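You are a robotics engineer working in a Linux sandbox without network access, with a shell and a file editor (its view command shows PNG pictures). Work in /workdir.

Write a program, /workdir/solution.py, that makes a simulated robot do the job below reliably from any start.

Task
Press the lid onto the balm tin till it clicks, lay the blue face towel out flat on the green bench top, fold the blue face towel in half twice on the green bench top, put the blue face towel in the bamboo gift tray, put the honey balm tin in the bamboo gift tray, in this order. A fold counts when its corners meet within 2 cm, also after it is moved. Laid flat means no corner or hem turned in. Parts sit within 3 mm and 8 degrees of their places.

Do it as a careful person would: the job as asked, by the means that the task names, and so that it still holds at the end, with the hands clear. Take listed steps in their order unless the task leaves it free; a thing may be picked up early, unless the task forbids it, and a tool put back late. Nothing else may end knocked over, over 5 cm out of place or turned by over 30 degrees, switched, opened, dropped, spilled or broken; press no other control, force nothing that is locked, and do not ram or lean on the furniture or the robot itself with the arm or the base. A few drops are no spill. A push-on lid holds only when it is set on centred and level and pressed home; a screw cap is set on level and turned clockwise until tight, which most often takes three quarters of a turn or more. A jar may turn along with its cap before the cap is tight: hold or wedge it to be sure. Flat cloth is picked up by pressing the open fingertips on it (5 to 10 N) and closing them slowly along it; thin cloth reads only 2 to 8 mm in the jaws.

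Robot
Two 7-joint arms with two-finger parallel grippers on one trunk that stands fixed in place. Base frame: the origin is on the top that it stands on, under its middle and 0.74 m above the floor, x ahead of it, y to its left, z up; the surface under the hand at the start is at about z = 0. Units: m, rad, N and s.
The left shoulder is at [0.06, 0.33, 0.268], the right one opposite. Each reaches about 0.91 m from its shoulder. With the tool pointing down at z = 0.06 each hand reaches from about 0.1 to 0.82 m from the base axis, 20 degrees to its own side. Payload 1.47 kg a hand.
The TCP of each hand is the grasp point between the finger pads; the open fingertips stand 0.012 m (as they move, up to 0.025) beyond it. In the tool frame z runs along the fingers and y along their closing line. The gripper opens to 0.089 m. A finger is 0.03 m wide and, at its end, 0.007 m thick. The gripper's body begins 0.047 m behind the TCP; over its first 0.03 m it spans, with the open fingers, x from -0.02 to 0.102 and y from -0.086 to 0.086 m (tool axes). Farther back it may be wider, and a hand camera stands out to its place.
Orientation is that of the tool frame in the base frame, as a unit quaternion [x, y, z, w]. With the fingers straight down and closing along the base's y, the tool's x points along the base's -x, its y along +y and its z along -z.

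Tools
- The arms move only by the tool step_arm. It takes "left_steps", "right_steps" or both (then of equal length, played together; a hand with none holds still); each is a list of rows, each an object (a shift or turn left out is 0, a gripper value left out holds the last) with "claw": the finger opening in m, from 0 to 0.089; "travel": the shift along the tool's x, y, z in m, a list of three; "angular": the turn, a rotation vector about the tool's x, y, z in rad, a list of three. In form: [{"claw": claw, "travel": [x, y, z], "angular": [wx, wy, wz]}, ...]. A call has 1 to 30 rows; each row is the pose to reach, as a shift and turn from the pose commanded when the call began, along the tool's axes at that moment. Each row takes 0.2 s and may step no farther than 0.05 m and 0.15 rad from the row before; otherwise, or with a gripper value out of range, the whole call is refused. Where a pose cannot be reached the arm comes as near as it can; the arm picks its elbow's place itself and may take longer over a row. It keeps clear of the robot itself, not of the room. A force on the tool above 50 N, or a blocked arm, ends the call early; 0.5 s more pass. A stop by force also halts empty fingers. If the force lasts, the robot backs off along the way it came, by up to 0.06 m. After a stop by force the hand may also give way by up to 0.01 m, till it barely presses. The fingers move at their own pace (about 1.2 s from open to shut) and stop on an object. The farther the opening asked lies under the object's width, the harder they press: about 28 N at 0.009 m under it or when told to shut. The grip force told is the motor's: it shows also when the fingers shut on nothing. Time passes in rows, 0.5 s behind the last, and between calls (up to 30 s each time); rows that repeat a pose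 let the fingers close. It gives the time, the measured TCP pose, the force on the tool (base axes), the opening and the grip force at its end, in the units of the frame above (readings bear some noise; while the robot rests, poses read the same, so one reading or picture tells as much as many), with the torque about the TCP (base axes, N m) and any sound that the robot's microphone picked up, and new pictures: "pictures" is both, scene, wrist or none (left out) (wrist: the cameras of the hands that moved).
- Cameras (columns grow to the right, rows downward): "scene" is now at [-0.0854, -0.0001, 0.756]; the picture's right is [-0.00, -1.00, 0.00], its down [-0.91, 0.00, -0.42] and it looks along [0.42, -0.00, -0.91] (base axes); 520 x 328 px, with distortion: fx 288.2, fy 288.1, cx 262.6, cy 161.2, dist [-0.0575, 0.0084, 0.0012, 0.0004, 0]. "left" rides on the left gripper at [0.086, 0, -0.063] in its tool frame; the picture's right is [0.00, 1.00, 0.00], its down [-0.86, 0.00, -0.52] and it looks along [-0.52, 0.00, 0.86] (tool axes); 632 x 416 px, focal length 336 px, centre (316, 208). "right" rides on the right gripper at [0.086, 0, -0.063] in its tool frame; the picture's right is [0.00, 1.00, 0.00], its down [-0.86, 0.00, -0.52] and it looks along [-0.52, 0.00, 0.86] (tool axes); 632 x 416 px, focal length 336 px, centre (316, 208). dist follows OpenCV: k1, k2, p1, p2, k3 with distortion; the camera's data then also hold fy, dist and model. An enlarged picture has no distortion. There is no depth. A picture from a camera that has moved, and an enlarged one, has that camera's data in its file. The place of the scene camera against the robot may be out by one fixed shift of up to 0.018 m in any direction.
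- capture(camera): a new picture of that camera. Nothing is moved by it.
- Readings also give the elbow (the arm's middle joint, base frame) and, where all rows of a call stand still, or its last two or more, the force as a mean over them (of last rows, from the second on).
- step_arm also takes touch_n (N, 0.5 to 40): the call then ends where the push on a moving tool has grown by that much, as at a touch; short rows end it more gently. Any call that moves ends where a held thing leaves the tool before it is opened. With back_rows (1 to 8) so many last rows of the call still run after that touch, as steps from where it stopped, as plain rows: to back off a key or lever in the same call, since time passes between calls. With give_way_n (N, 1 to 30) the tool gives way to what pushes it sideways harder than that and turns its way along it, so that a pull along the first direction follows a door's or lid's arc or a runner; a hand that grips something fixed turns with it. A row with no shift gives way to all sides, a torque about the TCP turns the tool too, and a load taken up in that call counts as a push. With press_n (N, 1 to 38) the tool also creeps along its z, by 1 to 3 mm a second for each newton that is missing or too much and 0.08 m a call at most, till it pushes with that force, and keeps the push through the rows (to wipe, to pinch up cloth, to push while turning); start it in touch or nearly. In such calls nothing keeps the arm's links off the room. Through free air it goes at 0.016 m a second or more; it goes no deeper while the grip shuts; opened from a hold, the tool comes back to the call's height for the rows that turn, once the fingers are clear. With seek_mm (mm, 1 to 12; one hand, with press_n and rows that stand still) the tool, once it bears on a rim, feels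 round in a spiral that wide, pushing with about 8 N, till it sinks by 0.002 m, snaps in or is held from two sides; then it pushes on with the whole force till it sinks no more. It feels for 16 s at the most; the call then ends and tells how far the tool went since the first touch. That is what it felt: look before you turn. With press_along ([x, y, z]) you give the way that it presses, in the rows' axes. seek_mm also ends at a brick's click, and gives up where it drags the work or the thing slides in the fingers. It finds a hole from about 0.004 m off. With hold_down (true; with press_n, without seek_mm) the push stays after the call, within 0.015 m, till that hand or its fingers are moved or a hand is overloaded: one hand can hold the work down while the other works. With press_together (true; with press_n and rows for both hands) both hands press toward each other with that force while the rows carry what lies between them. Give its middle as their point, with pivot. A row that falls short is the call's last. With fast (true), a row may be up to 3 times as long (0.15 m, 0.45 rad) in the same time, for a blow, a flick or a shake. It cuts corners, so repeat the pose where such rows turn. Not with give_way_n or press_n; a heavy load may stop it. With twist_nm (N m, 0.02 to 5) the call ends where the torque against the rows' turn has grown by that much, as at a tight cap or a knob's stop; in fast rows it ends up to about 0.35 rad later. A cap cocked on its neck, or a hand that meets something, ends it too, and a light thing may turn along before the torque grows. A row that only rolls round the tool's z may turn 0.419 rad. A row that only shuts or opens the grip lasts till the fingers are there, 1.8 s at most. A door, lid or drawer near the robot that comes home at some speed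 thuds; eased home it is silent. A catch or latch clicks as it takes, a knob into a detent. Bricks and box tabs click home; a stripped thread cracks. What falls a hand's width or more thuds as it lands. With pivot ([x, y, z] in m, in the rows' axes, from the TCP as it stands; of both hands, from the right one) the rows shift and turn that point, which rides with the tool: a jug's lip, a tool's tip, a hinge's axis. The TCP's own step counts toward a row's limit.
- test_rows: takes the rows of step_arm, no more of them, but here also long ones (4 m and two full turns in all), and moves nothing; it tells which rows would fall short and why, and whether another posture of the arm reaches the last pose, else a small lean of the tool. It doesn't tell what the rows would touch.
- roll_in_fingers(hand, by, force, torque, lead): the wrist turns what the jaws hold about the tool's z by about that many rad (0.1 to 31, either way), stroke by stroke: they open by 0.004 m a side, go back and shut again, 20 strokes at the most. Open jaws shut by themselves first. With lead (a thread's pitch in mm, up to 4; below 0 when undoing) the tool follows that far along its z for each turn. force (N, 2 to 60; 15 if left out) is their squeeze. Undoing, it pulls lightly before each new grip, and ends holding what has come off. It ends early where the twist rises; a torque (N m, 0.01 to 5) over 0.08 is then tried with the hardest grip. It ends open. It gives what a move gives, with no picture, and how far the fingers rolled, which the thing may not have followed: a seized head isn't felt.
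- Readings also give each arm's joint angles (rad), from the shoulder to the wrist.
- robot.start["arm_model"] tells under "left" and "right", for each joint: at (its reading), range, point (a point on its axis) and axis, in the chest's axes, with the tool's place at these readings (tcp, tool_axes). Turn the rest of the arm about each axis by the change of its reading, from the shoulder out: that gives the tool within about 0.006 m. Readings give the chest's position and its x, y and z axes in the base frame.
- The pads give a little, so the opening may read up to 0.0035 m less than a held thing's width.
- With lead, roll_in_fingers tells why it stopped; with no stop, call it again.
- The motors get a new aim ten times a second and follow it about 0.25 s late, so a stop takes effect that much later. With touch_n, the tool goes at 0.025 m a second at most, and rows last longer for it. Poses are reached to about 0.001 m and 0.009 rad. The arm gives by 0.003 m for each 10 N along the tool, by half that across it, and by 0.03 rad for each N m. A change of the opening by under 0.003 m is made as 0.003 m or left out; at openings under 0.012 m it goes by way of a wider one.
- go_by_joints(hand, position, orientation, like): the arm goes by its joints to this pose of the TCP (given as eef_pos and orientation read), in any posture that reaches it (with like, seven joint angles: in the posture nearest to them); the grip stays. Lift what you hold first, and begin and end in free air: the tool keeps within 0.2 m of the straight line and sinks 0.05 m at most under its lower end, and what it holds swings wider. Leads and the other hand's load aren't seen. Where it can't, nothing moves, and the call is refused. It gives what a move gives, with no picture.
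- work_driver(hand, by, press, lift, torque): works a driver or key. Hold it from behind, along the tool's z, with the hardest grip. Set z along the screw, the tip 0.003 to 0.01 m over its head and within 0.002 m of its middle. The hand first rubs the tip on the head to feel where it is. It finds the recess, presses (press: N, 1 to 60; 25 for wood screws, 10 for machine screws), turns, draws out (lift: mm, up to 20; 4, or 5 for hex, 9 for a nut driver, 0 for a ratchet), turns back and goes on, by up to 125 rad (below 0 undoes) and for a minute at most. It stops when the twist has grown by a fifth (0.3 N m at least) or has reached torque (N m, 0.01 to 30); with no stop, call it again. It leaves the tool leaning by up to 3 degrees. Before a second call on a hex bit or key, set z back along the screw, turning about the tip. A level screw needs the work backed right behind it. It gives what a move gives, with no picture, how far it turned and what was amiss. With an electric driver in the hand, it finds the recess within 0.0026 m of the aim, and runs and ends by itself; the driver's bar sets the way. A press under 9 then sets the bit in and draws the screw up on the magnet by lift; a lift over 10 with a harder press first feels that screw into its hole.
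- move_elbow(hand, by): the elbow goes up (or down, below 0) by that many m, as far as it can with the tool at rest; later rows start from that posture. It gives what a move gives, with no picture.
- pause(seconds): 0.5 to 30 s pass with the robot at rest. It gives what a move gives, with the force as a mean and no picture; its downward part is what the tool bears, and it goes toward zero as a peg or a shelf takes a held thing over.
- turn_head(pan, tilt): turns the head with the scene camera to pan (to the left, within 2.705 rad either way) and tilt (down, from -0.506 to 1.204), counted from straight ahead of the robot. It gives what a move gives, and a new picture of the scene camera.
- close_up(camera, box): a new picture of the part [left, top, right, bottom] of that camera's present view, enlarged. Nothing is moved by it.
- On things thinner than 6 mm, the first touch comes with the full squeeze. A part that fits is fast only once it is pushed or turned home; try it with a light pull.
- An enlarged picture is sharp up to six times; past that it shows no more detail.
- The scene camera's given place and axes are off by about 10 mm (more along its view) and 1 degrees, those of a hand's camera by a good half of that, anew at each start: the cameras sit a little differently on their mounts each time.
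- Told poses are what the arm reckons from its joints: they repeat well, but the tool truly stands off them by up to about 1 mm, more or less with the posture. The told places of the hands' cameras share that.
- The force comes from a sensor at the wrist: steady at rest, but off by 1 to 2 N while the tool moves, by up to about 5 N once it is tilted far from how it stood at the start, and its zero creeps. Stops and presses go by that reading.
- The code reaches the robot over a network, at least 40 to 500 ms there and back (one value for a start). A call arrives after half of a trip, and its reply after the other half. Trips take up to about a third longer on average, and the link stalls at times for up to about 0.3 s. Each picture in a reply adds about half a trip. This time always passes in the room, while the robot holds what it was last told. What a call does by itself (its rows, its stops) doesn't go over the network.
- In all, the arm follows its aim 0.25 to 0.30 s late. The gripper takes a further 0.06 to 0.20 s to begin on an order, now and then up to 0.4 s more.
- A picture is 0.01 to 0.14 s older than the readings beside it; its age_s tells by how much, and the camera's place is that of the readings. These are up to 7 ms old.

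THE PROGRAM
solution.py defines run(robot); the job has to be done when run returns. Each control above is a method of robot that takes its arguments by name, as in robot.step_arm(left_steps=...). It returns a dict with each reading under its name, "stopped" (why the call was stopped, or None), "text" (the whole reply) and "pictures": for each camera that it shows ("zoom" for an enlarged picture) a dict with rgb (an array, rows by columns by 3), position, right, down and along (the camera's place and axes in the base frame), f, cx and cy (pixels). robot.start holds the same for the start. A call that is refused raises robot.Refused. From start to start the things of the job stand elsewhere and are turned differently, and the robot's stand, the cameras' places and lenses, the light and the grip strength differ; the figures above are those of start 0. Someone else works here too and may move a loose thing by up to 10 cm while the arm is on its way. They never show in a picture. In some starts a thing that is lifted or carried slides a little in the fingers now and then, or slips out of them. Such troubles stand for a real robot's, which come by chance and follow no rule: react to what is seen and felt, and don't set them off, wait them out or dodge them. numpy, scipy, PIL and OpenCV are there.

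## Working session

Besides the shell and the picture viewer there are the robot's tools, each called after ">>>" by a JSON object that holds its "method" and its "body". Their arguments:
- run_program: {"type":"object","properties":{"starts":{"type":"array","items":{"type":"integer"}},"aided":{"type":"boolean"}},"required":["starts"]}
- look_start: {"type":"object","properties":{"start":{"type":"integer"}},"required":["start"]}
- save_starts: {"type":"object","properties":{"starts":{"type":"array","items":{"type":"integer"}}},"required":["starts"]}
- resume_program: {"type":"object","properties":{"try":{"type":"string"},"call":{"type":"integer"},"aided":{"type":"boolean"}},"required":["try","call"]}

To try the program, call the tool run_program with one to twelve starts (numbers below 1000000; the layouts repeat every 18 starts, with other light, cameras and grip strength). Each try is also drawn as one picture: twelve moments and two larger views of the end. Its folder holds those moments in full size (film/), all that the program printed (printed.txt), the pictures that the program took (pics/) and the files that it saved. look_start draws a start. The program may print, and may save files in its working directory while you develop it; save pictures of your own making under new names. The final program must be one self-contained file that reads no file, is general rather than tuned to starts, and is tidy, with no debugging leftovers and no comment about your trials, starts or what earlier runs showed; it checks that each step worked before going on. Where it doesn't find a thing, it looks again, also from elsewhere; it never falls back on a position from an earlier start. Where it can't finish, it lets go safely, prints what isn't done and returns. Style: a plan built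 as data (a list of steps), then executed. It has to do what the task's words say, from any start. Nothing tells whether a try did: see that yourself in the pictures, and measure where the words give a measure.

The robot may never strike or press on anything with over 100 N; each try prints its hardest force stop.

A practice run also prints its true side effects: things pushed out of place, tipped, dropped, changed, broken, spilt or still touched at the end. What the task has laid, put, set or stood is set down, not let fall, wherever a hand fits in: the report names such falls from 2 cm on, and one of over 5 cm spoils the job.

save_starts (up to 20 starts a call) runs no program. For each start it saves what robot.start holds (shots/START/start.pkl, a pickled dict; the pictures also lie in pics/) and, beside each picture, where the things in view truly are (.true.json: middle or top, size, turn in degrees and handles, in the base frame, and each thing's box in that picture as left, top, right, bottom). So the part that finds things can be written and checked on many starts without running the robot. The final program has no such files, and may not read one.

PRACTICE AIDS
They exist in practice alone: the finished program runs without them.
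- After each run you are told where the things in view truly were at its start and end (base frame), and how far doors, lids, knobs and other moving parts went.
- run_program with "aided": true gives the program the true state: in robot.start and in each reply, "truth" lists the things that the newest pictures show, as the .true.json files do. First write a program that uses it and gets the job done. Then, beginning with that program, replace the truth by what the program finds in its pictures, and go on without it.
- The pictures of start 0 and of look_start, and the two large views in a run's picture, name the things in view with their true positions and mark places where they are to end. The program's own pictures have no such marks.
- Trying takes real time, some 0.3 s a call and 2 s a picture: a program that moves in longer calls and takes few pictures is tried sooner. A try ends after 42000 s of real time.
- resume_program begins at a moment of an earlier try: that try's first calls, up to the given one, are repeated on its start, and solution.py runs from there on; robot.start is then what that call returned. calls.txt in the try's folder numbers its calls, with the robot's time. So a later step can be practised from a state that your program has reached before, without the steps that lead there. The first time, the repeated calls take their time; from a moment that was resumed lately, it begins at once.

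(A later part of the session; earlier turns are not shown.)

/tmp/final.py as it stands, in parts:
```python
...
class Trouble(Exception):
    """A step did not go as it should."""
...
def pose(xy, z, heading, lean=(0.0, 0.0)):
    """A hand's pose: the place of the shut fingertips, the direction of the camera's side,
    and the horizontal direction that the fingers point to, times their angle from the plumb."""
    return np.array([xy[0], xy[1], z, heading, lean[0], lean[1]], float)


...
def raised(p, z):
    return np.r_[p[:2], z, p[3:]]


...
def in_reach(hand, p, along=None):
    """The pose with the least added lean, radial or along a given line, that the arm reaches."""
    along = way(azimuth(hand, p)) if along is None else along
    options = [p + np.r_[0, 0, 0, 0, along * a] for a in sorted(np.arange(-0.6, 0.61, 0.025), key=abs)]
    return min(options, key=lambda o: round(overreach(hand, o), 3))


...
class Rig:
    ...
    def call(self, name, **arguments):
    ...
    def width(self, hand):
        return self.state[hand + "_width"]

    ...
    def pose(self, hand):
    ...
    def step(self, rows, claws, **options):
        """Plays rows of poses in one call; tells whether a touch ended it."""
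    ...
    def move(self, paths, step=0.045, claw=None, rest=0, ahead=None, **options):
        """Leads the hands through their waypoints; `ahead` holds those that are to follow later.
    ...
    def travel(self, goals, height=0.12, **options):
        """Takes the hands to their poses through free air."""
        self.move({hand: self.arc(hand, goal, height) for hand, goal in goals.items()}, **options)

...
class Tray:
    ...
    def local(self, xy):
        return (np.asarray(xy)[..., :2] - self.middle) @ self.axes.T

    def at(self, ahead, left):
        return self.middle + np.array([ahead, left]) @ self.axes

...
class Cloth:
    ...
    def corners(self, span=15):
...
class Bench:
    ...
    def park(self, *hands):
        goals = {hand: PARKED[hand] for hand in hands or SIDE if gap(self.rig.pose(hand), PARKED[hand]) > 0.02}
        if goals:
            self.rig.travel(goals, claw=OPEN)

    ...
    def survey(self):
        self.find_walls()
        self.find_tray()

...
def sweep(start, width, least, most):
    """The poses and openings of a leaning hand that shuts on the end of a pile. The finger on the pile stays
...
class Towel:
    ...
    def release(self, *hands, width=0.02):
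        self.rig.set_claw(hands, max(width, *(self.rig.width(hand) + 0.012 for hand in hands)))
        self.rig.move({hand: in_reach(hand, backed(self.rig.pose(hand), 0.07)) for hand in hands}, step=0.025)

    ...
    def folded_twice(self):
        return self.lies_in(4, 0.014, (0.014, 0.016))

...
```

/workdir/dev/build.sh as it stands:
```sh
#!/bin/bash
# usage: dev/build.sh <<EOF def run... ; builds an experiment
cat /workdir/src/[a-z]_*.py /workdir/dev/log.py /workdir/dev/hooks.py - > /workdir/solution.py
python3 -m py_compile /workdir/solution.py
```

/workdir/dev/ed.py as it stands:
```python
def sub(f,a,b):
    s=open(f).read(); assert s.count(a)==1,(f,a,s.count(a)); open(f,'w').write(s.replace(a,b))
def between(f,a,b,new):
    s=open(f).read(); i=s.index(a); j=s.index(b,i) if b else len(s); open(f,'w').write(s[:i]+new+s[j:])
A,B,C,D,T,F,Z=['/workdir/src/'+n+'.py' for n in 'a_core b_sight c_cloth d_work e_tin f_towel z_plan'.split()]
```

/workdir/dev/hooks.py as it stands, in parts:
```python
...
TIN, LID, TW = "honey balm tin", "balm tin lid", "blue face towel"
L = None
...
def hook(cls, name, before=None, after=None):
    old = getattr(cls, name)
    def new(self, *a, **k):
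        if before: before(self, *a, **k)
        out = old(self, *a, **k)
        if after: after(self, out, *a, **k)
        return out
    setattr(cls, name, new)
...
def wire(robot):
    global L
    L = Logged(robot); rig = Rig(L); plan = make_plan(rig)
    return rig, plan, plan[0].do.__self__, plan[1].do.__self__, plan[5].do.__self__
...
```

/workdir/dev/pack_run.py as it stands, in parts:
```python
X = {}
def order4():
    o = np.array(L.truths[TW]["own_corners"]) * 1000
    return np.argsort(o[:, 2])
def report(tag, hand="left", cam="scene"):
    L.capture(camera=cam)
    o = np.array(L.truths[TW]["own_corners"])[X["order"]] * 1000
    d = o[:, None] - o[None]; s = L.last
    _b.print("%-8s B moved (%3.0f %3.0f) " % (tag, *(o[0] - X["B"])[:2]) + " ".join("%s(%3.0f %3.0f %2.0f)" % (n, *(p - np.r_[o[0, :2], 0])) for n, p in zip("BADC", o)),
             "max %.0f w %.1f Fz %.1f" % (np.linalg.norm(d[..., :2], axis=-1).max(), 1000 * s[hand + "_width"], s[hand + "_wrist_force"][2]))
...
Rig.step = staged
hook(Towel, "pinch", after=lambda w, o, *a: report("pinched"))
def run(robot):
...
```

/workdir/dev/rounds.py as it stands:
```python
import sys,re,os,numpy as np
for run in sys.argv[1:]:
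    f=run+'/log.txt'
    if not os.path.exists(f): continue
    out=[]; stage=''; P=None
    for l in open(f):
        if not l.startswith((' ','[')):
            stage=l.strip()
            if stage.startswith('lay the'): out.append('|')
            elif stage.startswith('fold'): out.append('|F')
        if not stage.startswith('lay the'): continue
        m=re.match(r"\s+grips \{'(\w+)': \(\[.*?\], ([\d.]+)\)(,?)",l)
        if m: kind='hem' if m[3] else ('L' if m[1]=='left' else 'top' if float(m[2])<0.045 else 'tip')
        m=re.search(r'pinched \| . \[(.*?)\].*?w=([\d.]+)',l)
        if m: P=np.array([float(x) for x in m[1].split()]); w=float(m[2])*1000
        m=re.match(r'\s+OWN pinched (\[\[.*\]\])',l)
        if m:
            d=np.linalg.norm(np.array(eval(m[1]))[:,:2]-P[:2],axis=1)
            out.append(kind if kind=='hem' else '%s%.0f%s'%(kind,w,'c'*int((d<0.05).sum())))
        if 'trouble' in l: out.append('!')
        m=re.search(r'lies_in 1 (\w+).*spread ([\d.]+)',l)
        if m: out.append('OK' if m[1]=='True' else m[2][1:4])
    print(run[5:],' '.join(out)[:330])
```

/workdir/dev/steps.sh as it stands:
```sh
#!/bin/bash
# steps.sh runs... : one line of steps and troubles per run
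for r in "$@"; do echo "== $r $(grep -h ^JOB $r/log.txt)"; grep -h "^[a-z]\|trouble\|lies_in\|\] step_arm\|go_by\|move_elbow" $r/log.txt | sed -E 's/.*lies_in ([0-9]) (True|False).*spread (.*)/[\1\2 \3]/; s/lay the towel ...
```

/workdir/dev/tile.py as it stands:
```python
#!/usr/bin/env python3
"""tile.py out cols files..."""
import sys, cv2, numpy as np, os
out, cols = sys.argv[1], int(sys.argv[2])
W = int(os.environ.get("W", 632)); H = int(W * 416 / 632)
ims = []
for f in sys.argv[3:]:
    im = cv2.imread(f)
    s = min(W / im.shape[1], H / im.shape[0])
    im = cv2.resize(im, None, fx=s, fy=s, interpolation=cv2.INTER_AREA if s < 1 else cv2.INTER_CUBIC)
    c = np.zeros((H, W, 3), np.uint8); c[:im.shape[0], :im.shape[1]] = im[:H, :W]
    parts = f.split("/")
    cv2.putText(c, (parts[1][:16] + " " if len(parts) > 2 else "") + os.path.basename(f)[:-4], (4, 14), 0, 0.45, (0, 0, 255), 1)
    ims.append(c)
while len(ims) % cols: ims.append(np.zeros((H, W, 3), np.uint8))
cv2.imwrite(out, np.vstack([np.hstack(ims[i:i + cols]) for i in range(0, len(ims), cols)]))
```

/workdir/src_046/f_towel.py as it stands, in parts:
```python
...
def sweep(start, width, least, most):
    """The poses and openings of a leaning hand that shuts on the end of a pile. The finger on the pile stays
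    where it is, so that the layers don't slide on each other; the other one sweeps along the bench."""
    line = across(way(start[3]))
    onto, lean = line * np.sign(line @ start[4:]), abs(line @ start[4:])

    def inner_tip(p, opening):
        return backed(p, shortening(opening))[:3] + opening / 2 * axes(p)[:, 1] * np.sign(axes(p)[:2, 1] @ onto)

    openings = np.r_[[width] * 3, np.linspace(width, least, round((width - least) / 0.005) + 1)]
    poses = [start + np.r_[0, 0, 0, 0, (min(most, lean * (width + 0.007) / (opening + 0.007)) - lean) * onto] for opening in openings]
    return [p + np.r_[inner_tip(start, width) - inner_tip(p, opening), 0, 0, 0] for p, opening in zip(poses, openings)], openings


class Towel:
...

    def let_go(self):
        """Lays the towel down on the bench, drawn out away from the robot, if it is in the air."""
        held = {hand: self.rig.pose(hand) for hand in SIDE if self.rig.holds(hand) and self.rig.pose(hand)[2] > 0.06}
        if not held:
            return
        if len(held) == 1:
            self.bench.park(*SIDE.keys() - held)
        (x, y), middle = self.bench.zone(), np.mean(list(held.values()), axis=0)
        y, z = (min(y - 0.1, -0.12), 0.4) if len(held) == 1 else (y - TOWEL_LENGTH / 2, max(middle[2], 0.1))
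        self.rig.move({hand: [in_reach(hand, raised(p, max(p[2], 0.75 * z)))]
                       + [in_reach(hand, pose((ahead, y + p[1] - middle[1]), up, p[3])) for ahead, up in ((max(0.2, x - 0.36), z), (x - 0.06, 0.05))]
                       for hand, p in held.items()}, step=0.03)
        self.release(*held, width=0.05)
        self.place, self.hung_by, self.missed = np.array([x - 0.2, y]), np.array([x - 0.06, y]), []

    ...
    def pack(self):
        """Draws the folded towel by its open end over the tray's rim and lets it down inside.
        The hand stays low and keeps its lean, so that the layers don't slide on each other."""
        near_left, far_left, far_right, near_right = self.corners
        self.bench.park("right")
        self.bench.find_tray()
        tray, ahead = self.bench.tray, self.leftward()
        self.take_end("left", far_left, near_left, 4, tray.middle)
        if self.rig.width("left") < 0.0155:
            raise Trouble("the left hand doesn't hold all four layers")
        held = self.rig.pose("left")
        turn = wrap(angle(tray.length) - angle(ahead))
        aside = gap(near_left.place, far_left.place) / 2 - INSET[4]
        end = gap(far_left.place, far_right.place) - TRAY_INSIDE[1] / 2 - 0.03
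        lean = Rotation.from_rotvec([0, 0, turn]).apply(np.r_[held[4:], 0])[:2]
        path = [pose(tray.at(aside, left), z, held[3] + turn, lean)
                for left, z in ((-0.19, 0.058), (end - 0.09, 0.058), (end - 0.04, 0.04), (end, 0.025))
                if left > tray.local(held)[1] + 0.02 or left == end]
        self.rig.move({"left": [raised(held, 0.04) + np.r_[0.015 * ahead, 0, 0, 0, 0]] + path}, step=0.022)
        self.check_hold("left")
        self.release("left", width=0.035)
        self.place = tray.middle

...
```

View /workdir/v/a.png

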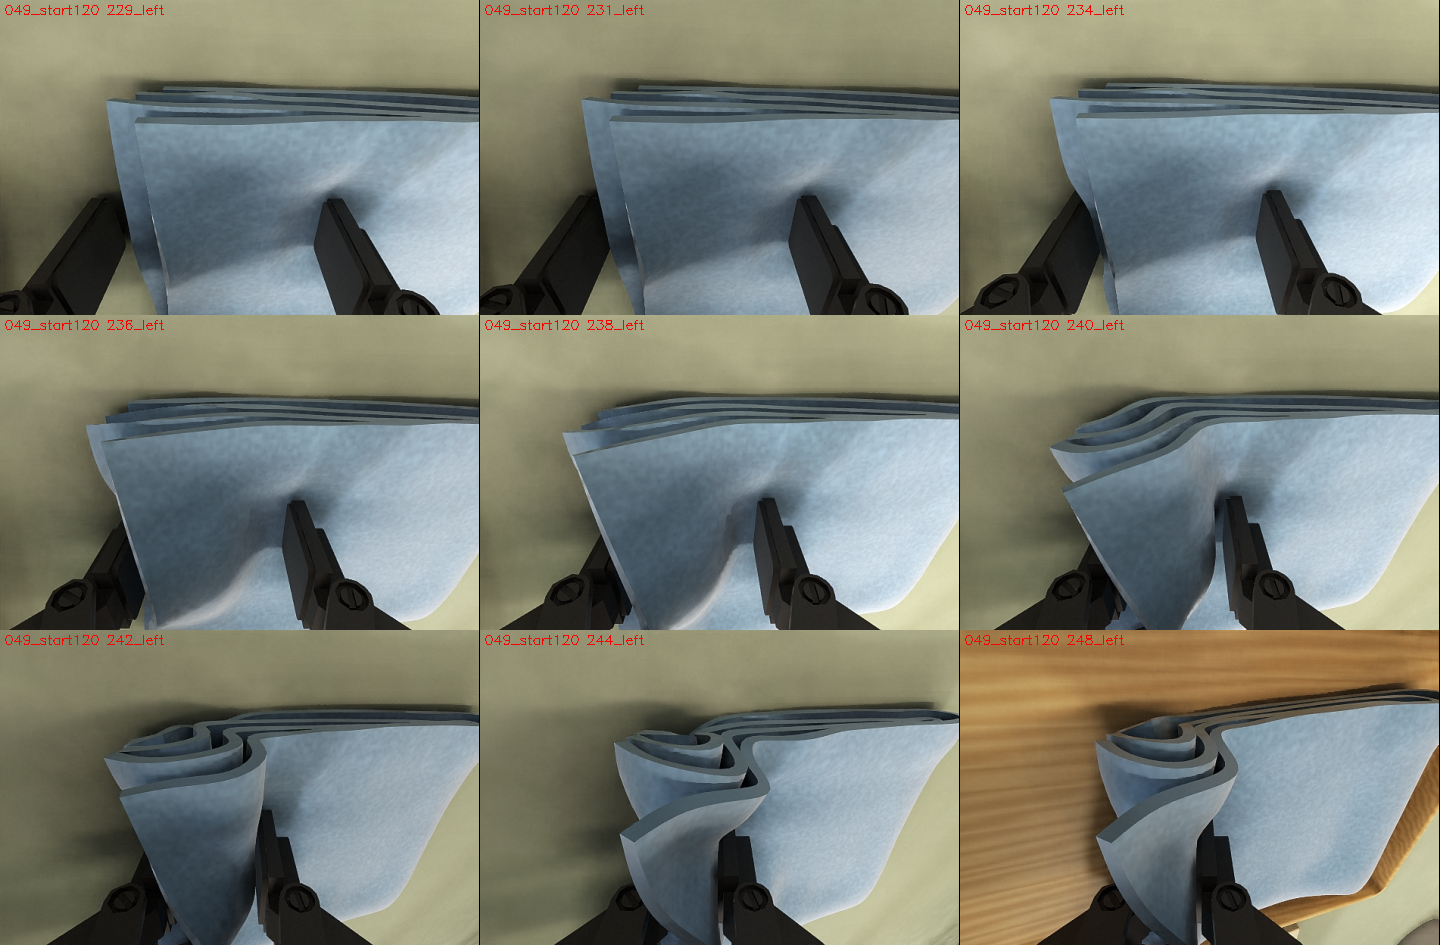

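```bash
cd /workdir && python3 - <<'EOF'
exec(open('dev/ed.py').read())
sub(F,"round((width - least) / 0.005) + 1)]","round(abs(width - least) / 0.005) + 1)]")
sub(F,'''    def let_go(self):''','''    def ease_off(self, hand):
        """Pins the held pile down with the inner finger and swings the other one away, so that the layers unbend in place."""
        self.rig.move({hand: raised(self.rig.pose(hand), 0.0)}, step=0.004, touch_n=3)
        self.rig.call("step_arm", press_n=X.get("pin", 8), **{hand + "_steps": [{}] * 3})
        poses, openings = sweep(self.rig.pose(hand), self.rig.width(hand), X.get("wide", 0.085), 0.35)
        self.rig.step({hand: poses[4:]}, {hand: openings[4:]}, press_n=X.get("pin", 8))
        self.rig.move({hand: raised(self.rig.pose(hand), 0.08)}, step=0.02)

    def let_go(self):''')
sub(F,'''        self.release("left", width=0.035)
''','''        self.ease_off("left")
''')
s=open('dev/pack_run.py').read()
s=s.replace('''hook(Towel, "pinch", after=lambda w, o, *a: report("pinched"))''','''def _after(w, o, *a):
    report("pinched")
    if X.get("now"):
        w.ease_off("left") if X["now"] == "ease" else w.release("left", width=0.035)
        report("let go", cam="left"); raise Trouble("end")
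hook(Towel, "pinch", after=_after)
hook(Towel, "ease_off", before=lambda w, *a: report("arrived", cam="left"), after=lambda w, o, *a: report("eased", cam="left"))''')
open('dev/pack_run.py','w').write(s)
EOF
dev/build.sh < dev/pack_run.py; cat > dev/queue.txt <<'EOF'
dict(X={"now":"ease"})
dict(X={"now":"plain"})
dict()
EOF
```

```text
(no output)
```

>>> {"method": "resume_program", "body": {"try": "048_start120", "call": 165, "aided": true}}

```text
start 120: the program ran to its end; ended at 375 s after 37 calls; force stops 0; side effects: none; picture: runs/052_start120/film.png
truly, at the start (base frame, m): balm tin lid middle [0.12, 0.561, 0.006], turned 43.0 degrees; blue face towel middle [0.375, -0.255, 0.02], its own corners [[0.374, -0.146, 0.01], [0.455, -0.2, 0.003], [0.439, -0.216, 0.016], [0.223, -0.299, 0.004]], 27% lying open; green bench top top [0.264, 0.105, 0.0], turned -90.0 degrees; bamboo gift tray inside top [0.427, 0.402, 0.005], turned -7.0 degrees; honey balm tin middle [0.205, 0.326, 0.022], turned 46.0 degrees
truly, at the end (base frame, m): blue face towel middle [0.476, 0.052, 0.012], its own corners [[0.54, 0.146, 0.003], [0.54, 0.154, 0.007], [0.54, 0.162, 0.01], [0.533, 0.157, 0.021]], 26% lying open; green bench top top [0.264, 0.105, 0.0], turned -90.0 degrees; bamboo gift tray inside top [0.427, 0.402, 0.005], turned -7.0 degrees; bamboo gift tray middle [0.427, 0.402, 0.014], turned -7.0 degrees; balm board middle [0.207, 0.4, 0.005], turned -90.0 degrees
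{'X': {'now': 'ease'}}
before   B moved (  0   0) B(  0   0  3) A( -1   7  8) D( -2  14 13) C( -3   6 23) max 14 w 88.9 Fz 0.0
pinched  B moved ( -3 -25) B(  0   0 10) A( -1   3 16) D(  0   5 22) C( -2   1 61) max 5 w 15.2 Fz 11.3
arrived  B moved ( -3 -25) B(  0   0 10) A( -1   3 16) D(  0   5 22) C( -2   1 61) max 5 w 15.2 Fz 11.3
eased    B moved (  1  -3) B(  0   0  3) A(  0   8  7) D(  0  16 10) C( -7  11 21) max 16 w 84.7 Fz -0.1
let go   B moved (  1  -3) B(  0   0  3) A(  0   8  7) D(  0  16 10) C( -7  11 21) max 16 w 84.7 Fz -0.1
end
```

>>> {"method": "resume_program", "body": {"try": "048_start120", "call": 165, "aided": true}}

```text
start 120: the program ran to its end; ended at 372 s after 35 calls; force stops 0; side effects: none; picture: runs/053_start120/film.png
truly, at the start (base frame, m): balm tin lid middle [0.12, 0.561, 0.006], turned 43.0 degrees; blue face towel middle [0.375, -0.255, 0.02], its own corners [[0.374, -0.146, 0.01], [0.455, -0.2, 0.003], [0.439, -0.216, 0.016], [0.223, -0.299, 0.004]], 27% lying open; green bench top top [0.264, 0.105, 0.0], turned -90.0 degrees; bamboo gift tray inside top [0.427, 0.402, 0.005], turned -7.0 degrees; honey balm tin middle [0.205, 0.326, 0.022], turned 46.0 degrees
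truly, at the end (base frame, m): blue face towel middle [0.475, 0.049, 0.012], its own corners [[0.545, 0.14, 0.003], [0.541, 0.15, 0.006], [0.54, 0.158, 0.01], [0.539, 0.153, 0.02]], 26% lying open; green bench top top [0.264, 0.105, 0.0], turned -90.0 degrees; bamboo gift tray inside top [0.427, 0.402, 0.005], turned -7.0 degrees; bamboo gift tray middle [0.427, 0.402, 0.014], turned -7.0 degrees; balm board middle [0.207, 0.4, 0.005], turned -90.0 degrees
{'X': {'now': 'plain'}}
before   B moved (  0   0) B(  0   0  3) A( -1   7  8) D( -2  14 13) C( -3   6 23) max 14 w 88.9 Fz 0.0
pinched  B moved ( -5 -22) B(  0   0  9) A(  2   2 16) D(  1   7 20) C( -4   5 56) max 7 w 15.2 Fz 12.0
let go   B moved (  6  -9) B(  0   0  3) A( -4  10  6) D( -5  18 10) C( -6  13 20) max 19 w 34.8 Fz -0.3
end
```

>>> {"method": "resume_program", "body": {"try": "048_start120", "call": 165, "aided": true}}

```text
start 120: the program ran to its end; ended at 367 s after 30 calls; force stops 0; side effects: face towel is still touched; picture: runs/054_start120/film.png
truly, at the start (base frame, m): balm tin lid middle [0.12, 0.561, 0.006], turned 43.0 degrees; blue face towel middle [0.375, -0.255, 0.02], its own corners [[0.374, -0.146, 0.01], [0.455, -0.2, 0.003], [0.439, -0.216, 0.016], [0.223, -0.299, 0.004]], 27% lying open; green bench top top [0.264, 0.105, 0.0], turned -90.0 degrees; bamboo gift tray inside top [0.427, 0.402, 0.005], turned -7.0 degrees; honey balm tin middle [0.205, 0.326, 0.022], turned 46.0 degrees
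truly, at the end (base frame, m): blue face towel middle [0.476, 0.047, 0.015], its own corners [[0.534, 0.123, 0.01], [0.535, 0.125, 0.016], [0.536, 0.128, 0.021], [0.533, 0.121, 0.063]], 22% lying open; green bench top top [0.264, 0.105, 0.0], turned -90.0 degrees; bamboo gift tray inside top [0.427, 0.402, 0.005], turned -7.0 degrees; bamboo gift tray middle [0.427, 0.402, 0.014], turned -7.0 degrees; balm board middle [0.207, 0.4, 0.005], turned -90.0 degrees
{}
before   B moved (  0   0) B(  0   0  3) A( -1   7  8) D( -2  14 13) C( -3   6 23) max 14 w 88.9 Fz 0.0
pinched  B moved ( -5 -26) B(  0   0 10) A(  1   2 16) D(  2   5 21) C( -1  -2 63) max 8 w 15.2 Fz 11.3
the left hand doesn't hold all four layers
```

```bash
cd /workdir && python3 - <<'EOF'
exec(open('dev/ed.py').read())
sub(F,"< 0.0155:","< 0.014:")
sub(F,"((-0.19, 0.058), (end - 0.09, 0.058), (end - 0.04, 0.04), (end, 0.025))","((-0.19, X.get('high', 0.058)), (end - 0.09, X.get('high', 0.058)), (end - 0.04, 0.04), (end, 0.025))")
EOF
dev/build.sh < dev/pack_run.py; cat > dev/queue.txt <<'EOF'
dict()
dict(X={"high":0.042})
EOF
```

```text
(no output)
```

>>> {"method": "resume_program", "body": {"try": "048_start120", "call": 165, "aided": true}}

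```text
start 120: the program ran to its end; ended at 383 s after 40 calls; force stops 0; side effects: none; picture: runs/055_start120/film.png
truly, at the start (base frame, m): balm tin lid middle [0.12, 0.561, 0.006], turned 43.0 degrees; blue face towel middle [0.375, -0.255, 0.02], its own corners [[0.374, -0.146, 0.01], [0.455, -0.2, 0.003], [0.439, -0.216, 0.016], [0.223, -0.299, 0.004]], 27% lying open; green bench top top [0.264, 0.105, 0.0], turned -90.0 degrees; bamboo gift tray inside top [0.427, 0.402, 0.005], turned -7.0 degrees; honey balm tin middle [0.205, 0.326, 0.022], turned 46.0 degrees
truly, at the end (base frame, m): balm tin lid middle [0.245, 0.554, 0.022], turned 1.0 degrees; blue face towel middle [0.423, 0.384, 0.018], its own corners [[0.497, 0.455, 0.009], [0.496, 0.469, 0.008], [0.498, 0.477, 0.008], [0.494, 0.48, 0.027]], 25% lying open; green bench top top [0.264, 0.105, 0.0], turned -90.0 degrees; bamboo gift tray inside top [0.427, 0.402, 0.005], turned -7.0 degrees; honey balm tin middle [0.245, 0.554, 0.013], turned 99.0 degrees; bamboo gift tray middle [0.427, 0.402, 0.014], turned -7.0 degrees; balm board middle [0.207, 0.4, 0.005], turned -90.0 degrees
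{}
before   B moved (  0   0) B(  0   0  3) A( -1   7  8) D( -2  14 13) C( -3   6 23) max 14 w 88.9 Fz 0.2
pinched  B moved ( -4 -27) B(  0   0 10) A(  1   1 16) D(  2   5 22) C( -1  -1 62) max 7 w 15.2 Fz 14.5
arrived  B moved (-46 298) B(  0   0 18) A(  1   1 25) D(  1   4 32) C( -3   2 75) max 4 w 14.3 Fz 1.7
eased    B moved (-42 306) B(  0   0  9) A( -1  14  8) D(  1  22  8) C( -3  25 27) max 25 w 84.5 Fz -0.1
True
packed   B moved (-42 306) B(  0   0  9) A( -1  14  8) D(  1  22  8) C( -3  25 27) max 25 w 88.4 Fz -0.2
```

>>> {"method": "resume_program", "body": {"try": "048_start120", "call": 165, "aided": true}}

```text
start 120: the program ran to its end; ended at 382 s after 40 calls; force stops 0; side effects: none; picture: runs/056_start120/film.png
truly, at the start (base frame, m): balm tin lid middle [0.12, 0.561, 0.006], turned 43.0 degrees; blue face towel middle [0.375, -0.255, 0.02], its own corners [[0.374, -0.146, 0.01], [0.455, -0.2, 0.003], [0.439, -0.216, 0.016], [0.223, -0.299, 0.004]], 27% lying open; green bench top top [0.264, 0.105, 0.0], turned -90.0 degrees; bamboo gift tray inside top [0.427, 0.402, 0.005], turned -7.0 degrees; honey balm tin middle [0.205, 0.326, 0.022], turned 46.0 degrees
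truly, at the end (base frame, m): balm tin lid middle [0.245, 0.554, 0.022], turned 1.0 degrees; blue face towel middle [0.427, 0.386, 0.022], its own corners [[0.498, 0.453, 0.018], [0.494, 0.462, 0.013], [0.492, 0.469, 0.011], [0.489, 0.479, 0.033]], 23% lying open; green bench top top [0.264, 0.105, 0.0], turned -90.0 degrees; bamboo gift tray inside top [0.45, 0.607, 0.005], turned -6.0 degrees; honey balm tin middle [0.245, 0.554, 0.013], turned 99.0 degrees; balm board middle [0.207, 0.4, 0.005], turned -90.0 degrees; bamboo gift tray middle [0.45, 0.607, 0.014], turned -6.0 degrees
{'X': {'high': 0.042}}
before   B moved (  0   0) B(  0   0  3) A( -1   7  8) D( -2  14 13) C( -3   6 23) max 14 w 88.9 Fz 0.0
pinched  B moved ( -3 -26) B(  0   0 13) A(  0   3 18) D(  2   4 26) C(  0  -5 65) max 9 w 15.2 Fz 13.1
arrived  B moved (-44 294) B(  0   0 26) A(  1   3 35) D(  2   9 47) C( -2   2 87) max 9 w 13.6 Fz 22.1
eased    B moved (-41 304) B(  0   0 18) A( -4   9 13) D( -6  15 11) C( -9  26 33) max 28 w 84.5 Fz 0.0
False
packed   B moved (-41 304) B(  0   0 18) A( -4   9 13) D( -6  16 11) C( -9  26 33) max 28 w 88.4 Fz -0.1
```

```bash
cd /workdir && W=520 python3 dev/tile.py v/a.png 3 $(ls runs/055_start120/pics/*left.png | tail -4 | head -3) $(ls runs/052_start120/pics/*left.png | tail -4 | head -3) $(ls runs/055_start120/pics/*scene.png | tail -3)
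```

```text
(no output)
```

View /workdir/v/a.png

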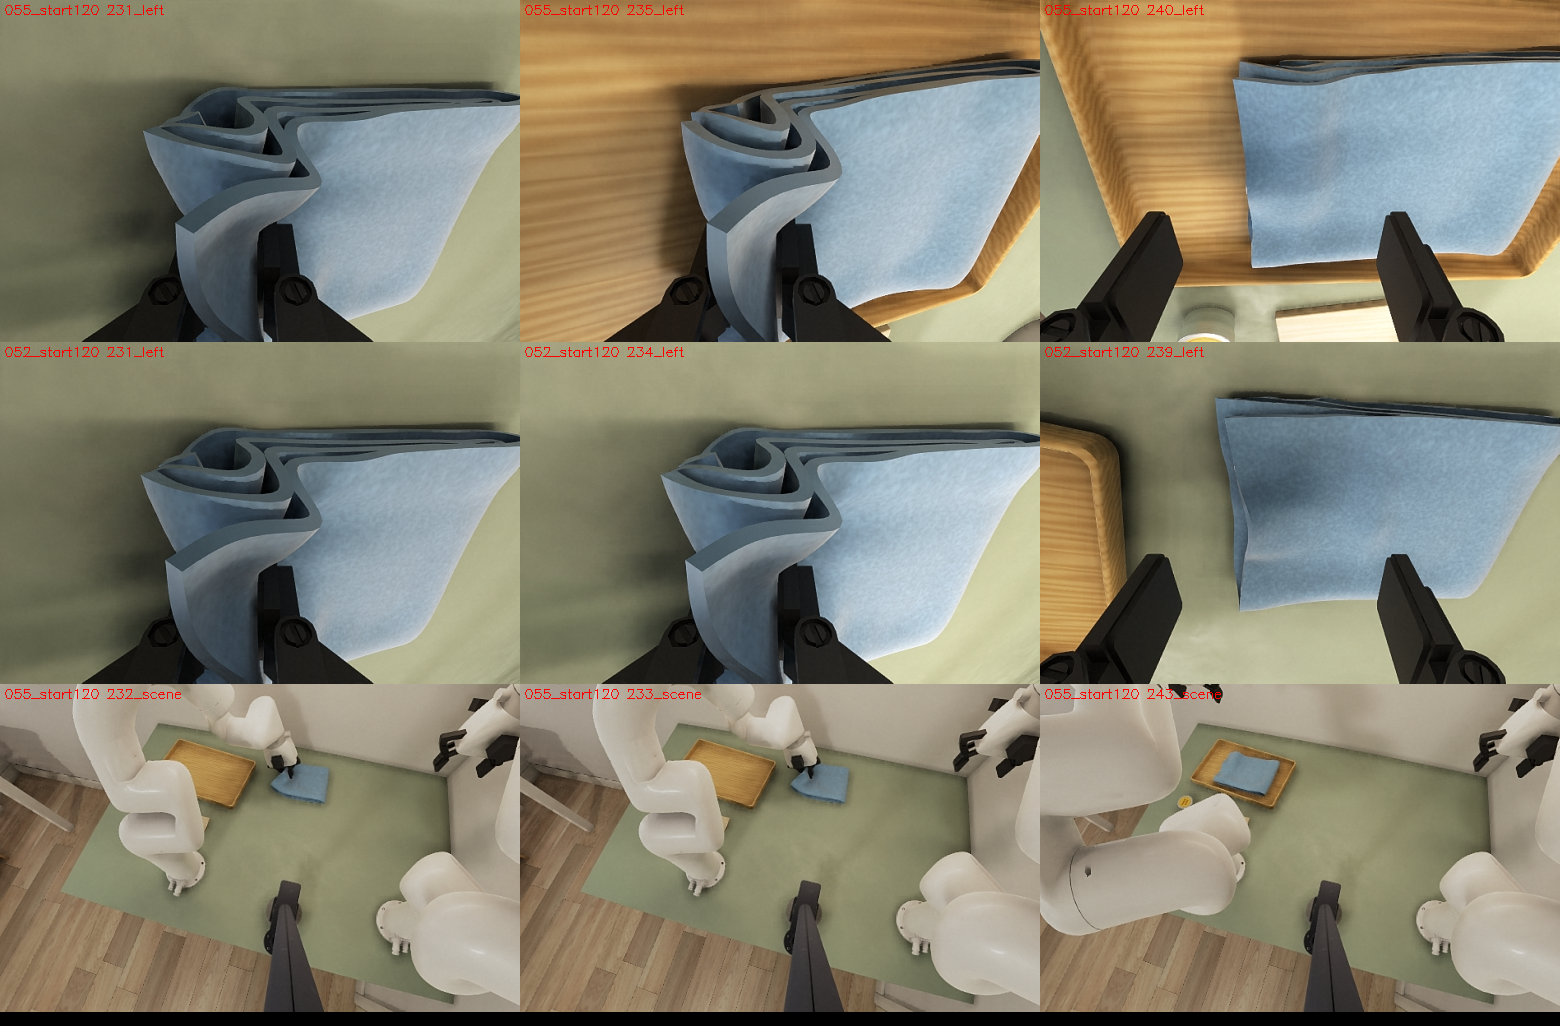

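```bash
cd /workdir && python3 - <<'EOF'
exec(open('dev/ed.py').read())
between(F,"        path = [pose(tray.at(aside, left), z, held[3] + turn, lean)","        self.rig.move({\"left\": [raised(held, 0.04)",'''        over = end + X.get("back", 0)
        path = [pose(tray.at(aside, left), z, held[3] + turn, lean)
                for left, z in ((-0.19, 0.058), (over - 0.09, 0.058), (over - 0.04, 0.04), (over, 0.025), (end, 0.022))
                if left > tray.local(held)[1] + 0.02 or left >= end]
''')
sub(F,'''        self.ease_off("left")
''','''        self.release("left", width=0.035) if X.get("plain") else self.ease_off("left")
''')
EOF
dev/build.sh < dev/pack_run.py; cat > dev/queue.txt <<'EOF'
dict(X={"back":0.02})
dict(X={"back":0.02,"plain":1})
dict(X={"back":0.035})
EOF
```

```text
(no output)
```

>>> {"method": "resume_program", "body": {"try": "048_start120", "call": 165, "aided": true}}

```text
start 120: the program ran to its end; ended at 385 s after 40 calls; force stops 0; side effects: none; picture: runs/057_start120/film.png
truly, at the start (base frame, m): balm tin lid middle [0.12, 0.561, 0.006], turned 43.0 degrees; blue face towel middle [0.375, -0.255, 0.02], its own corners [[0.374, -0.146, 0.01], [0.455, -0.2, 0.003], [0.439, -0.216, 0.016], [0.223, -0.299, 0.004]], 27% lying open; green bench top top [0.264, 0.105, 0.0], turned -90.0 degrees; bamboo gift tray inside top [0.427, 0.402, 0.005], turned -7.0 degrees; honey balm tin middle [0.205, 0.326, 0.022], turned 46.0 degrees
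truly, at the end (base frame, m): balm tin lid middle [0.245, 0.554, 0.022], turned 1.0 degrees; blue face towel middle [0.422, 0.386, 0.018], its own corners [[0.499, 0.462, 0.008], [0.493, 0.478, 0.008], [0.493, 0.49, 0.012], [0.488, 0.487, 0.029]], 25% lying open; green bench top top [0.264, 0.105, 0.0], turned -90.0 degrees; bamboo gift tray inside top [0.427, 0.402, 0.005], turned -7.0 degrees; honey balm tin middle [0.245, 0.554, 0.013], turned 99.0 degrees; bamboo gift tray middle [0.427, 0.402, 0.014], turned -7.0 degrees; balm board middle [0.207, 0.4, 0.005], turned -90.0 degrees
{'X': {'back': 0.02}}
before   B moved (  0   0) B(  0   0  3) A( -1   7  8) D( -2  14 13) C( -3   6 23) max 14 w 88.9 Fz -0.1
pinched  B moved ( -5 -25) B(  0   0 11) A(  2   2 18) D(  1   4 23) C( -2   1 60) max 4 w 15.6 Fz 12.5
arrived  B moved (-50 306) B(  0   0 18) A(  5  -2 26) D(  2   2 31) C(  0  -1 72) max 5 w 14.3 Fz 2.5
eased    B moved (-40 313) B(  0   0  8) A( -6  16  8) D( -6  28 12) C(-11  25 29) max 29 w 84.7 Fz -0.1
True
packed   B moved (-40 313) B(  0   0  8) A( -6  16  8) D( -6  28 12) C(-11  25 29) max 29 w 88.9 Fz -0.1
```

>>> {"method": "resume_program", "body": {"try": "048_start120", "call": 165, "aided": true}}

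```text
start 120: the program ran to its end; ended at 379 s after 38 calls; force stops 0; side effects: none; picture: runs/058_start120/film.png
truly, at the start (base frame, m): balm tin lid middle [0.12, 0.561, 0.006], turned 43.0 degrees; blue face towel middle [0.375, -0.255, 0.02], its own corners [[0.374, -0.146, 0.01], [0.455, -0.2, 0.003], [0.439, -0.216, 0.016], [0.223, -0.299, 0.004]], 27% lying open; green bench top top [0.264, 0.105, 0.0], turned -90.0 degrees; bamboo gift tray inside top [0.427, 0.402, 0.005], turned -7.0 degrees; honey balm tin middle [0.205, 0.326, 0.022], turned 46.0 degrees
truly, at the end (base frame, m): balm tin lid middle [0.245, 0.554, 0.022], turned 1.0 degrees; blue face towel middle [0.424, 0.383, 0.017], its own corners [[0.502, 0.458, 0.008], [0.5, 0.476, 0.008], [0.499, 0.487, 0.009], [0.497, 0.482, 0.021]], 26% lying open; green bench top top [0.264, 0.105, 0.0], turned -90.0 degrees; bamboo gift tray inside top [0.427, 0.402, 0.005], turned -7.0 degrees; honey balm tin middle [0.245, 0.554, 0.013], turned 99.0 degrees; bamboo gift tray middle [0.427, 0.402, 0.014], turned -7.0 degrees; balm board middle [0.207, 0.4, 0.005], turned -90.0 degrees
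{'X': {'back': 0.02, 'plain': 1}}
before   B moved (  0   0) B(  0   0  3) A( -1   7  8) D( -2  14 13) C( -3   6 23) max 14 w 88.9 Fz 0.0
pinched  B moved ( -5 -23) B(  0   0  8) A(  1   2 15) D( -1   4 20) C( -3   4 56) max 5 w 16.1 Fz 14.5
True
packed   B moved (-37 309) B(  0   0  8) A( -2  18  8) D( -3  29  9) C( -5  24 21) max 29 w 88.9 Fz -0.2
```

>>> {"method": "resume_program", "body": {"try": "048_start120", "call": 165, "aided": true}}

```text
start 120: the program ran to its end; ended at 385 s after 40 calls; force stops 0; side effects: none; picture: runs/059_start120/film.png
truly, at the start (base frame, m): balm tin lid middle [0.12, 0.561, 0.006], turned 43.0 degrees; blue face towel middle [0.375, -0.255, 0.02], its own corners [[0.374, -0.146, 0.01], [0.455, -0.2, 0.003], [0.439, -0.216, 0.016], [0.223, -0.299, 0.004]], 27% lying open; green bench top top [0.264, 0.105, 0.0], turned -90.0 degrees; bamboo gift tray inside top [0.427, 0.402, 0.005], turned -7.0 degrees; honey balm tin middle [0.205, 0.326, 0.022], turned 46.0 degrees
truly, at the end (base frame, m): balm tin lid middle [0.245, 0.554, 0.022], turned 1.0 degrees; blue face towel middle [0.417, 0.396, 0.019], its own corners [[0.493, 0.467, 0.008], [0.498, 0.479, 0.008], [0.497, 0.485, 0.01], [0.493, 0.487, 0.034]], 25% lying open; green bench top top [0.264, 0.105, 0.0], turned -90.0 degrees; bamboo gift tray inside top [0.427, 0.402, 0.005], turned -7.0 degrees; honey balm tin middle [0.245, 0.554, 0.013], turned 99.0 degrees; bamboo gift tray middle [0.427, 0.402, 0.014], turned -7.0 degrees; balm board middle [0.207, 0.4, 0.005], turned -90.0 degrees
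{'X': {'back': 0.035}}
before   B moved (  0   0) B(  0   0  3) A( -1   7  8) D( -2  14 13) C( -3   6 23) max 14 w 88.9 Fz 0.0
pinched  B moved ( -2 -33) B(  0   0 15) A(  5   5 20) D(  3   9 24) C(  3  -7 71) max 16 w 17.6 Fz 12.6
arrived  B moved (-47 298) B(  0   0 24) A(  4   5 26) D(  2   7 33) C(  0  -4 80) max 11 w 15.6 Fz 3.5
eased    B moved (-46 318) B(  0   0  8) A(  5  12  8) D(  4  18 10) C(  0  20 34) max 20 w 84.7 Fz -0.2
True
packed   B moved (-46 318) B(  0   0  8) A(  5  12  8) D(  4  18 10) C(  0  20 34) max 20 w 88.9 Fz -0.1
```

```bash
cd /workdir && cat > dev/pat_run.py <<'EOF'
exec(open("/workdir/dev/pack_run.py").read().split("def run")[0])
def run(robot):
    r, plan, b, t, w = wire(robot)
    b.survey()
    w.folded_twice()
    X["order"] = order4(); X["B"] = np.array(L.truths[TW]["own_corners"])[X["order"][0]] * 1000
    report("before")
    b.park("right")
    c = w.corners[1]
    for inset, force in ((0.03, 4), (0.018, 10), (0.06, 10)):
        p = in_reach("left", pose(c.place + inset * c.inward * 1.414, 0.04, 0.0))
        r.travel({"left": p}, claw=0.0, height=0.06)
        r.move({"left": raised(p, 0.0)}, step=0.004, touch_n=2)
        r.call("step_arm", left_steps=[{}] * 6, press_n=force)
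        report("pressing", cam="left")
        r.move({"left": raised(p, 0.07)}, rest=5)
        report("patted", cam="left")
EOF
dev/build.sh < dev/pat_run.py
```

```text
(no output)
```

>>> {"method": "resume_program", "body": {"try": "048_start120", "call": 165, "aided": true}}

```text
start 120: the program ran to its end; ended at 380 s after 37 calls; force stops 0; side effects: none; picture: runs/060_start120/film.png
truly, at the start (base frame, m): balm tin lid middle [0.12, 0.561, 0.006], turned 43.0 degrees; blue face towel middle [0.375, -0.255, 0.02], its own corners [[0.374, -0.146, 0.01], [0.455, -0.2, 0.003], [0.439, -0.216, 0.016], [0.223, -0.299, 0.004]], 27% lying open; green bench top top [0.264, 0.105, 0.0], turned -90.0 degrees; bamboo gift tray inside top [0.427, 0.402, 0.005], turned -7.0 degrees; honey balm tin middle [0.205, 0.326, 0.022], turned 46.0 degrees
truly, at the end (base frame, m): blue face towel middle [0.473, 0.052, 0.012], its own corners [[0.538, 0.15, 0.003], [0.538, 0.157, 0.008], [0.536, 0.164, 0.012], [0.536, 0.157, 0.022]], 26% lying open; green bench top top [0.264, 0.105, 0.0], turned -90.0 degrees; bamboo gift tray inside top [0.427, 0.402, 0.005], turned -7.0 degrees; bamboo gift tray middle [0.427, 0.402, 0.014], turned -7.0 degrees; balm board middle [0.207, 0.4, 0.005], turned -90.0 degrees
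before   B moved (  0   0) B(  0   0  3) A( -1   7  8) D( -2  14 13) C( -3   6 23) max 14 w 88.9 Fz 0.1
pressing B moved (  1   0) B(  0   0  2) A( -1   7  6) D( -3  14 13) C( -4   5 18) max 14 w 0.0 Fz 3.4
patted   B moved (  0   0) B(  0   0  3) A(  0   7  8) D( -2  14 13) C( -3   6 23) max 14 w 0.0 Fz -0.2
pressing B moved (  1  -2) B(  0   0  1) A(  0   7  2) D( -2  14  4) C( -3   7  7) max 14 w 0.0 Fz 10.3
patted   B moved (  0   0) B(  0   0  3) A( -1   8  8) D( -2  14 13) C( -2   7 22) max 14 w 0.0 Fz -0.2
pressing B moved (  0   0) B(  0   0  3) A(  0   7  8) D( -2  13 13) C( -4   5 26) max 13 w 0.0 Fz 8.9
patted   B moved ( -1   1) B(  0   0  3) A(  0   7  8) D( -2  14 12) C( -2   7 22) max 14 w 0.0 Fz -0.1
```

```bash
cd /workdir
python3 dev/rounds.py runs/048_* | cut -c1-200; dev/steps.sh runs/048_start116 | sed -E 's/( gbj)+/ gbj/g' | cut -c1-1500; grep -v "OWN\|go_by_joints\|hem " runs/048_start116/log.txt | sed -n '14,60p' | cut -c1-210
```

```text
048_start110 | tip7c L6c .47 | hem OK |F |F
048_start111 | tip7c L6c .58 | tip5c L6c .56 | hem .99 | hem OK |F |F
048_start112 | tip7c L6c .42 | hem .01 | hem OK |F |F
048_start113 | tip8c L6c .44 | hem OK |F |F
048_start114 | tip7c L6c .42 | hem .99 | hem OK |F |F
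048_start116 | tip11 ! ! .19 | top8c ! ! .19 | top11c ! ! .16 | tip20cc ! .18 | tip7c L8c .61 | hem .96 | hem .92 | hem OK |F |F
048_start117 | tip8c L7c .42 | hem OK |F |F
048_start118 | tip8c L6c .46 | hem OK |F |F
048_start120 | tip7c L6c .45 | hem OK |F |F
048_start122 | tip7c L6c .44 | hem .99 | hem OK |F |F
048_start123 | tip7c L6c .49 | hem OK |F |F
048_start125 | tip8c L6c .44 | hem .99 | hem OK |F |F
== runs/048_start116 JOB dict()
 gbj stand cover press    [60] step_arm  ['heard: snap'] aside L gbj    [82] step_arm stopped in row 13 (left hand): the force on the tool passed its limit at 54 N (the readings are from after the stop); the commande [] !stopped in row 13 (left hand): the force on the tool passed its limit at 54 N (the readings are from after the stop); the commanded pose is now the m !a hand fell short [1False 0.198] L !a hand fell short !a hand fell short [1False 0.192] L gbj !a hand fell short !a hand fell short [1False 0.167] L gbj    [153] step_arm stopped in row 13 (left hand): the force on the tool passed its limit at 59 N (the readings are from after the stop); the commande [ !stopped in row 13 (left hand): the force on the tool passed its limit at 59 N (the readings are from after the stop); the commanded pose is now the m [1False 0.188] L gbj [1False 0.614] L [1False 0.960] L gbj [1False 0.929] L [1True 1.017] F1 gbj [2True 0.509] F2 [4True 0.253] P gbj PT clear 
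press the lid till it clicks
[56] t=130.1 real=155 sight lid [0.197 0.047 0.033] [ 0.034 -0.023]
      balm tin lid [0.195, 0.048, 0.024] tilt 0
   [60] step_arm  ['heard: snap']
[63] t=143.4 real=173 sight lid [0.198 0.047 0.032] [ 0.036 -0.016]
      balm tin lid [0.195, 0.048, 0.022] tilt 0
set the tin out of the towel's way
lay the towel out flat
   sight right [ 0.427 -0.315] -> [ 0.43  -0.335] [ 125. -160.]
[68] t=156.4 real=187  | r [ 0.393 -0.317  0.086  0.054  0.002 -0.002] F[-0.3, 0.0, 0.3] w=0.0648 g=0.1
   grips {'right': ([0.397, -0.325, 0.0, -0.305, 0.0, -0.0], 0.08)}
[74] t=168.1 real=293 pinched | r [ 0.398 -0.325  0.006 -0.307  0.002 -0.002] F[-0.5, -1.5, 6.9] w=0.0111 g=28.1
   [82] step_arm stopped in row 13 (left hand): the force on the tool passed its limit at 54 N (the readings are from after the stop); the commande []
  trouble: stopped in row 13 (left hand): the force on the tool passed its limit at 54 N (the readings are from after the stop); the commanded pose is now the measured one
  trouble: a hand fell short
[90] t=221.5 real=830 lies_in 1 False quad [ 0.224 -0.03   0.418 -0.065  0.39  -0.195  0.217 -0.158] sides [0.198 0.132 0.177 0.128] stray 0.0214 spread 0.198
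lay the towel out flat
   sight right [ 0.416 -0.085] -> [ 0.414 -0.091] [ 169. -105.]
[92] t=227.2 real=836  | r [ 0.357 -0.111  0.085  0.427  0.002 -0.002] F[-0.2, 0.2, 0.4] w=0.04 g=0.1
   grips {'right': ([0.359, -0.126, 0.0, 0.56, 0.0, 0.0], 0.04)}
[98] t=236.1 real=959 pinched | r [ 0.36  -0.125  0.023  0.559  0.002  0.007] F[0.8, -0.1, 5.8] w=0.0085 g=25.5
  trouble: a hand fell short
  trouble: a hand fell short
[113] t=290.9 real=1479 lies_in 1 False quad [ 0.282  0.016  0.402 -0.061  0.327 -0.242  0.236 -0.173] sides [0.143 0.195 0.114 0.194] stray 0.0285 spread 0.192
lay the towel out flat
   sight right [0.291 0.006] -> [0.277 0.024] [-110.  -22.]
[115] t=296.6 real=1485  | r [ 0.312 -0.054  0.086 -1.223  0.    -0.   ] F[-0.3, 0.5, 0.6] w=0.04 g=0.1
   grips {'right': ([0.303, -0.035, 0.0, -1.146, 0.0, -0.0], 0.04)}
[121] t=305.8 real=1601 pinched | r [ 0.304 -0.033  0.018 -1.143  0.001  0.002] F[-1.3, 1.2, 7.6] w=0.0107 g=25.9
  trouble: a hand fell short
  trouble: a hand fell short
[139] t=364.7 real=2194 lies_in 1 False quad [ 0.199 -0.061  0.381 -0.001  0.395 -0.133  0.254 -0.176] sides [0.191 0.132 0.147 0.127] stray 0.0257 spread 0.167
lay the towel out flat
   sight right [ 0.384 -0.027] -> [ 0.382 -0.029] [-166.  -83.]
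[141] t=369.7 real=2200  | r [ 0.362 -0.055  0.084  0.92  -0.001  0.002] F[-0.1, 0.1, 0.0] w=0.0799 g=0.1
   grips {'right': ([0.362, -0.058, 0.0, 0.969, 0.0, 0.0], 0.08)}
[147] t=379.6 real=2308 pinched | r [ 0.363 -0.057  0.013  0.965 -0.002  0.004] F[-1.1, 2.3, 7.9] w=0.0204 g=26.3
   [153] step_arm stopped in row 13 (left hand): the force on the tool passed its limit at 59 N (the readings are from after the stop); the commande []
  trouble: stopped in row 13 (left hand): the force on the tool passed its limit at 59 N (the readings are from after the stop); the commanded pose is now the measured one
[157] t=412.4 real=2647 releasing | r [ 0.437 -0.21   0.05  -1.622 -0.004 -0.001] F[-0.2, 0.0, 0.2] w=0.0148 g=21.5
[164] t=427.9 real=2675 lies_in 1 False quad [ 0.344 -0.105  0.518 -0.082  0.538 -0.215  0.377 -0.25 ] sides [0.176 0.134 0.165 0.148] stray 0.0305 spread 0.188
lay the towel out flat
   sight right [ 0.408 -0.075] -> [ 0.407 -0.069] [-107.  -57.]
[166] t=433.3 real=2680  | r [ 0.409 -0.108  0.085 -1.527 -0.003  0.006] F[-0.2, 0.2, 0.1] w=0.0648 g=0.1
   grips {'right': ([0.412, -0.104, 0.0, -1.428, 0.0, -0.0], 0.065)}
[172] t=443.2 real=2731 pinched | r [ 0.415 -0.102  0.007 -1.428  0.01   0.002] F[1.3, 0.8, 6.8] w=0.0067 g=16.7
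   sight left [ 0.322 -0.193] -> [ 0.318 -0.193] [-173.  -81.]
```

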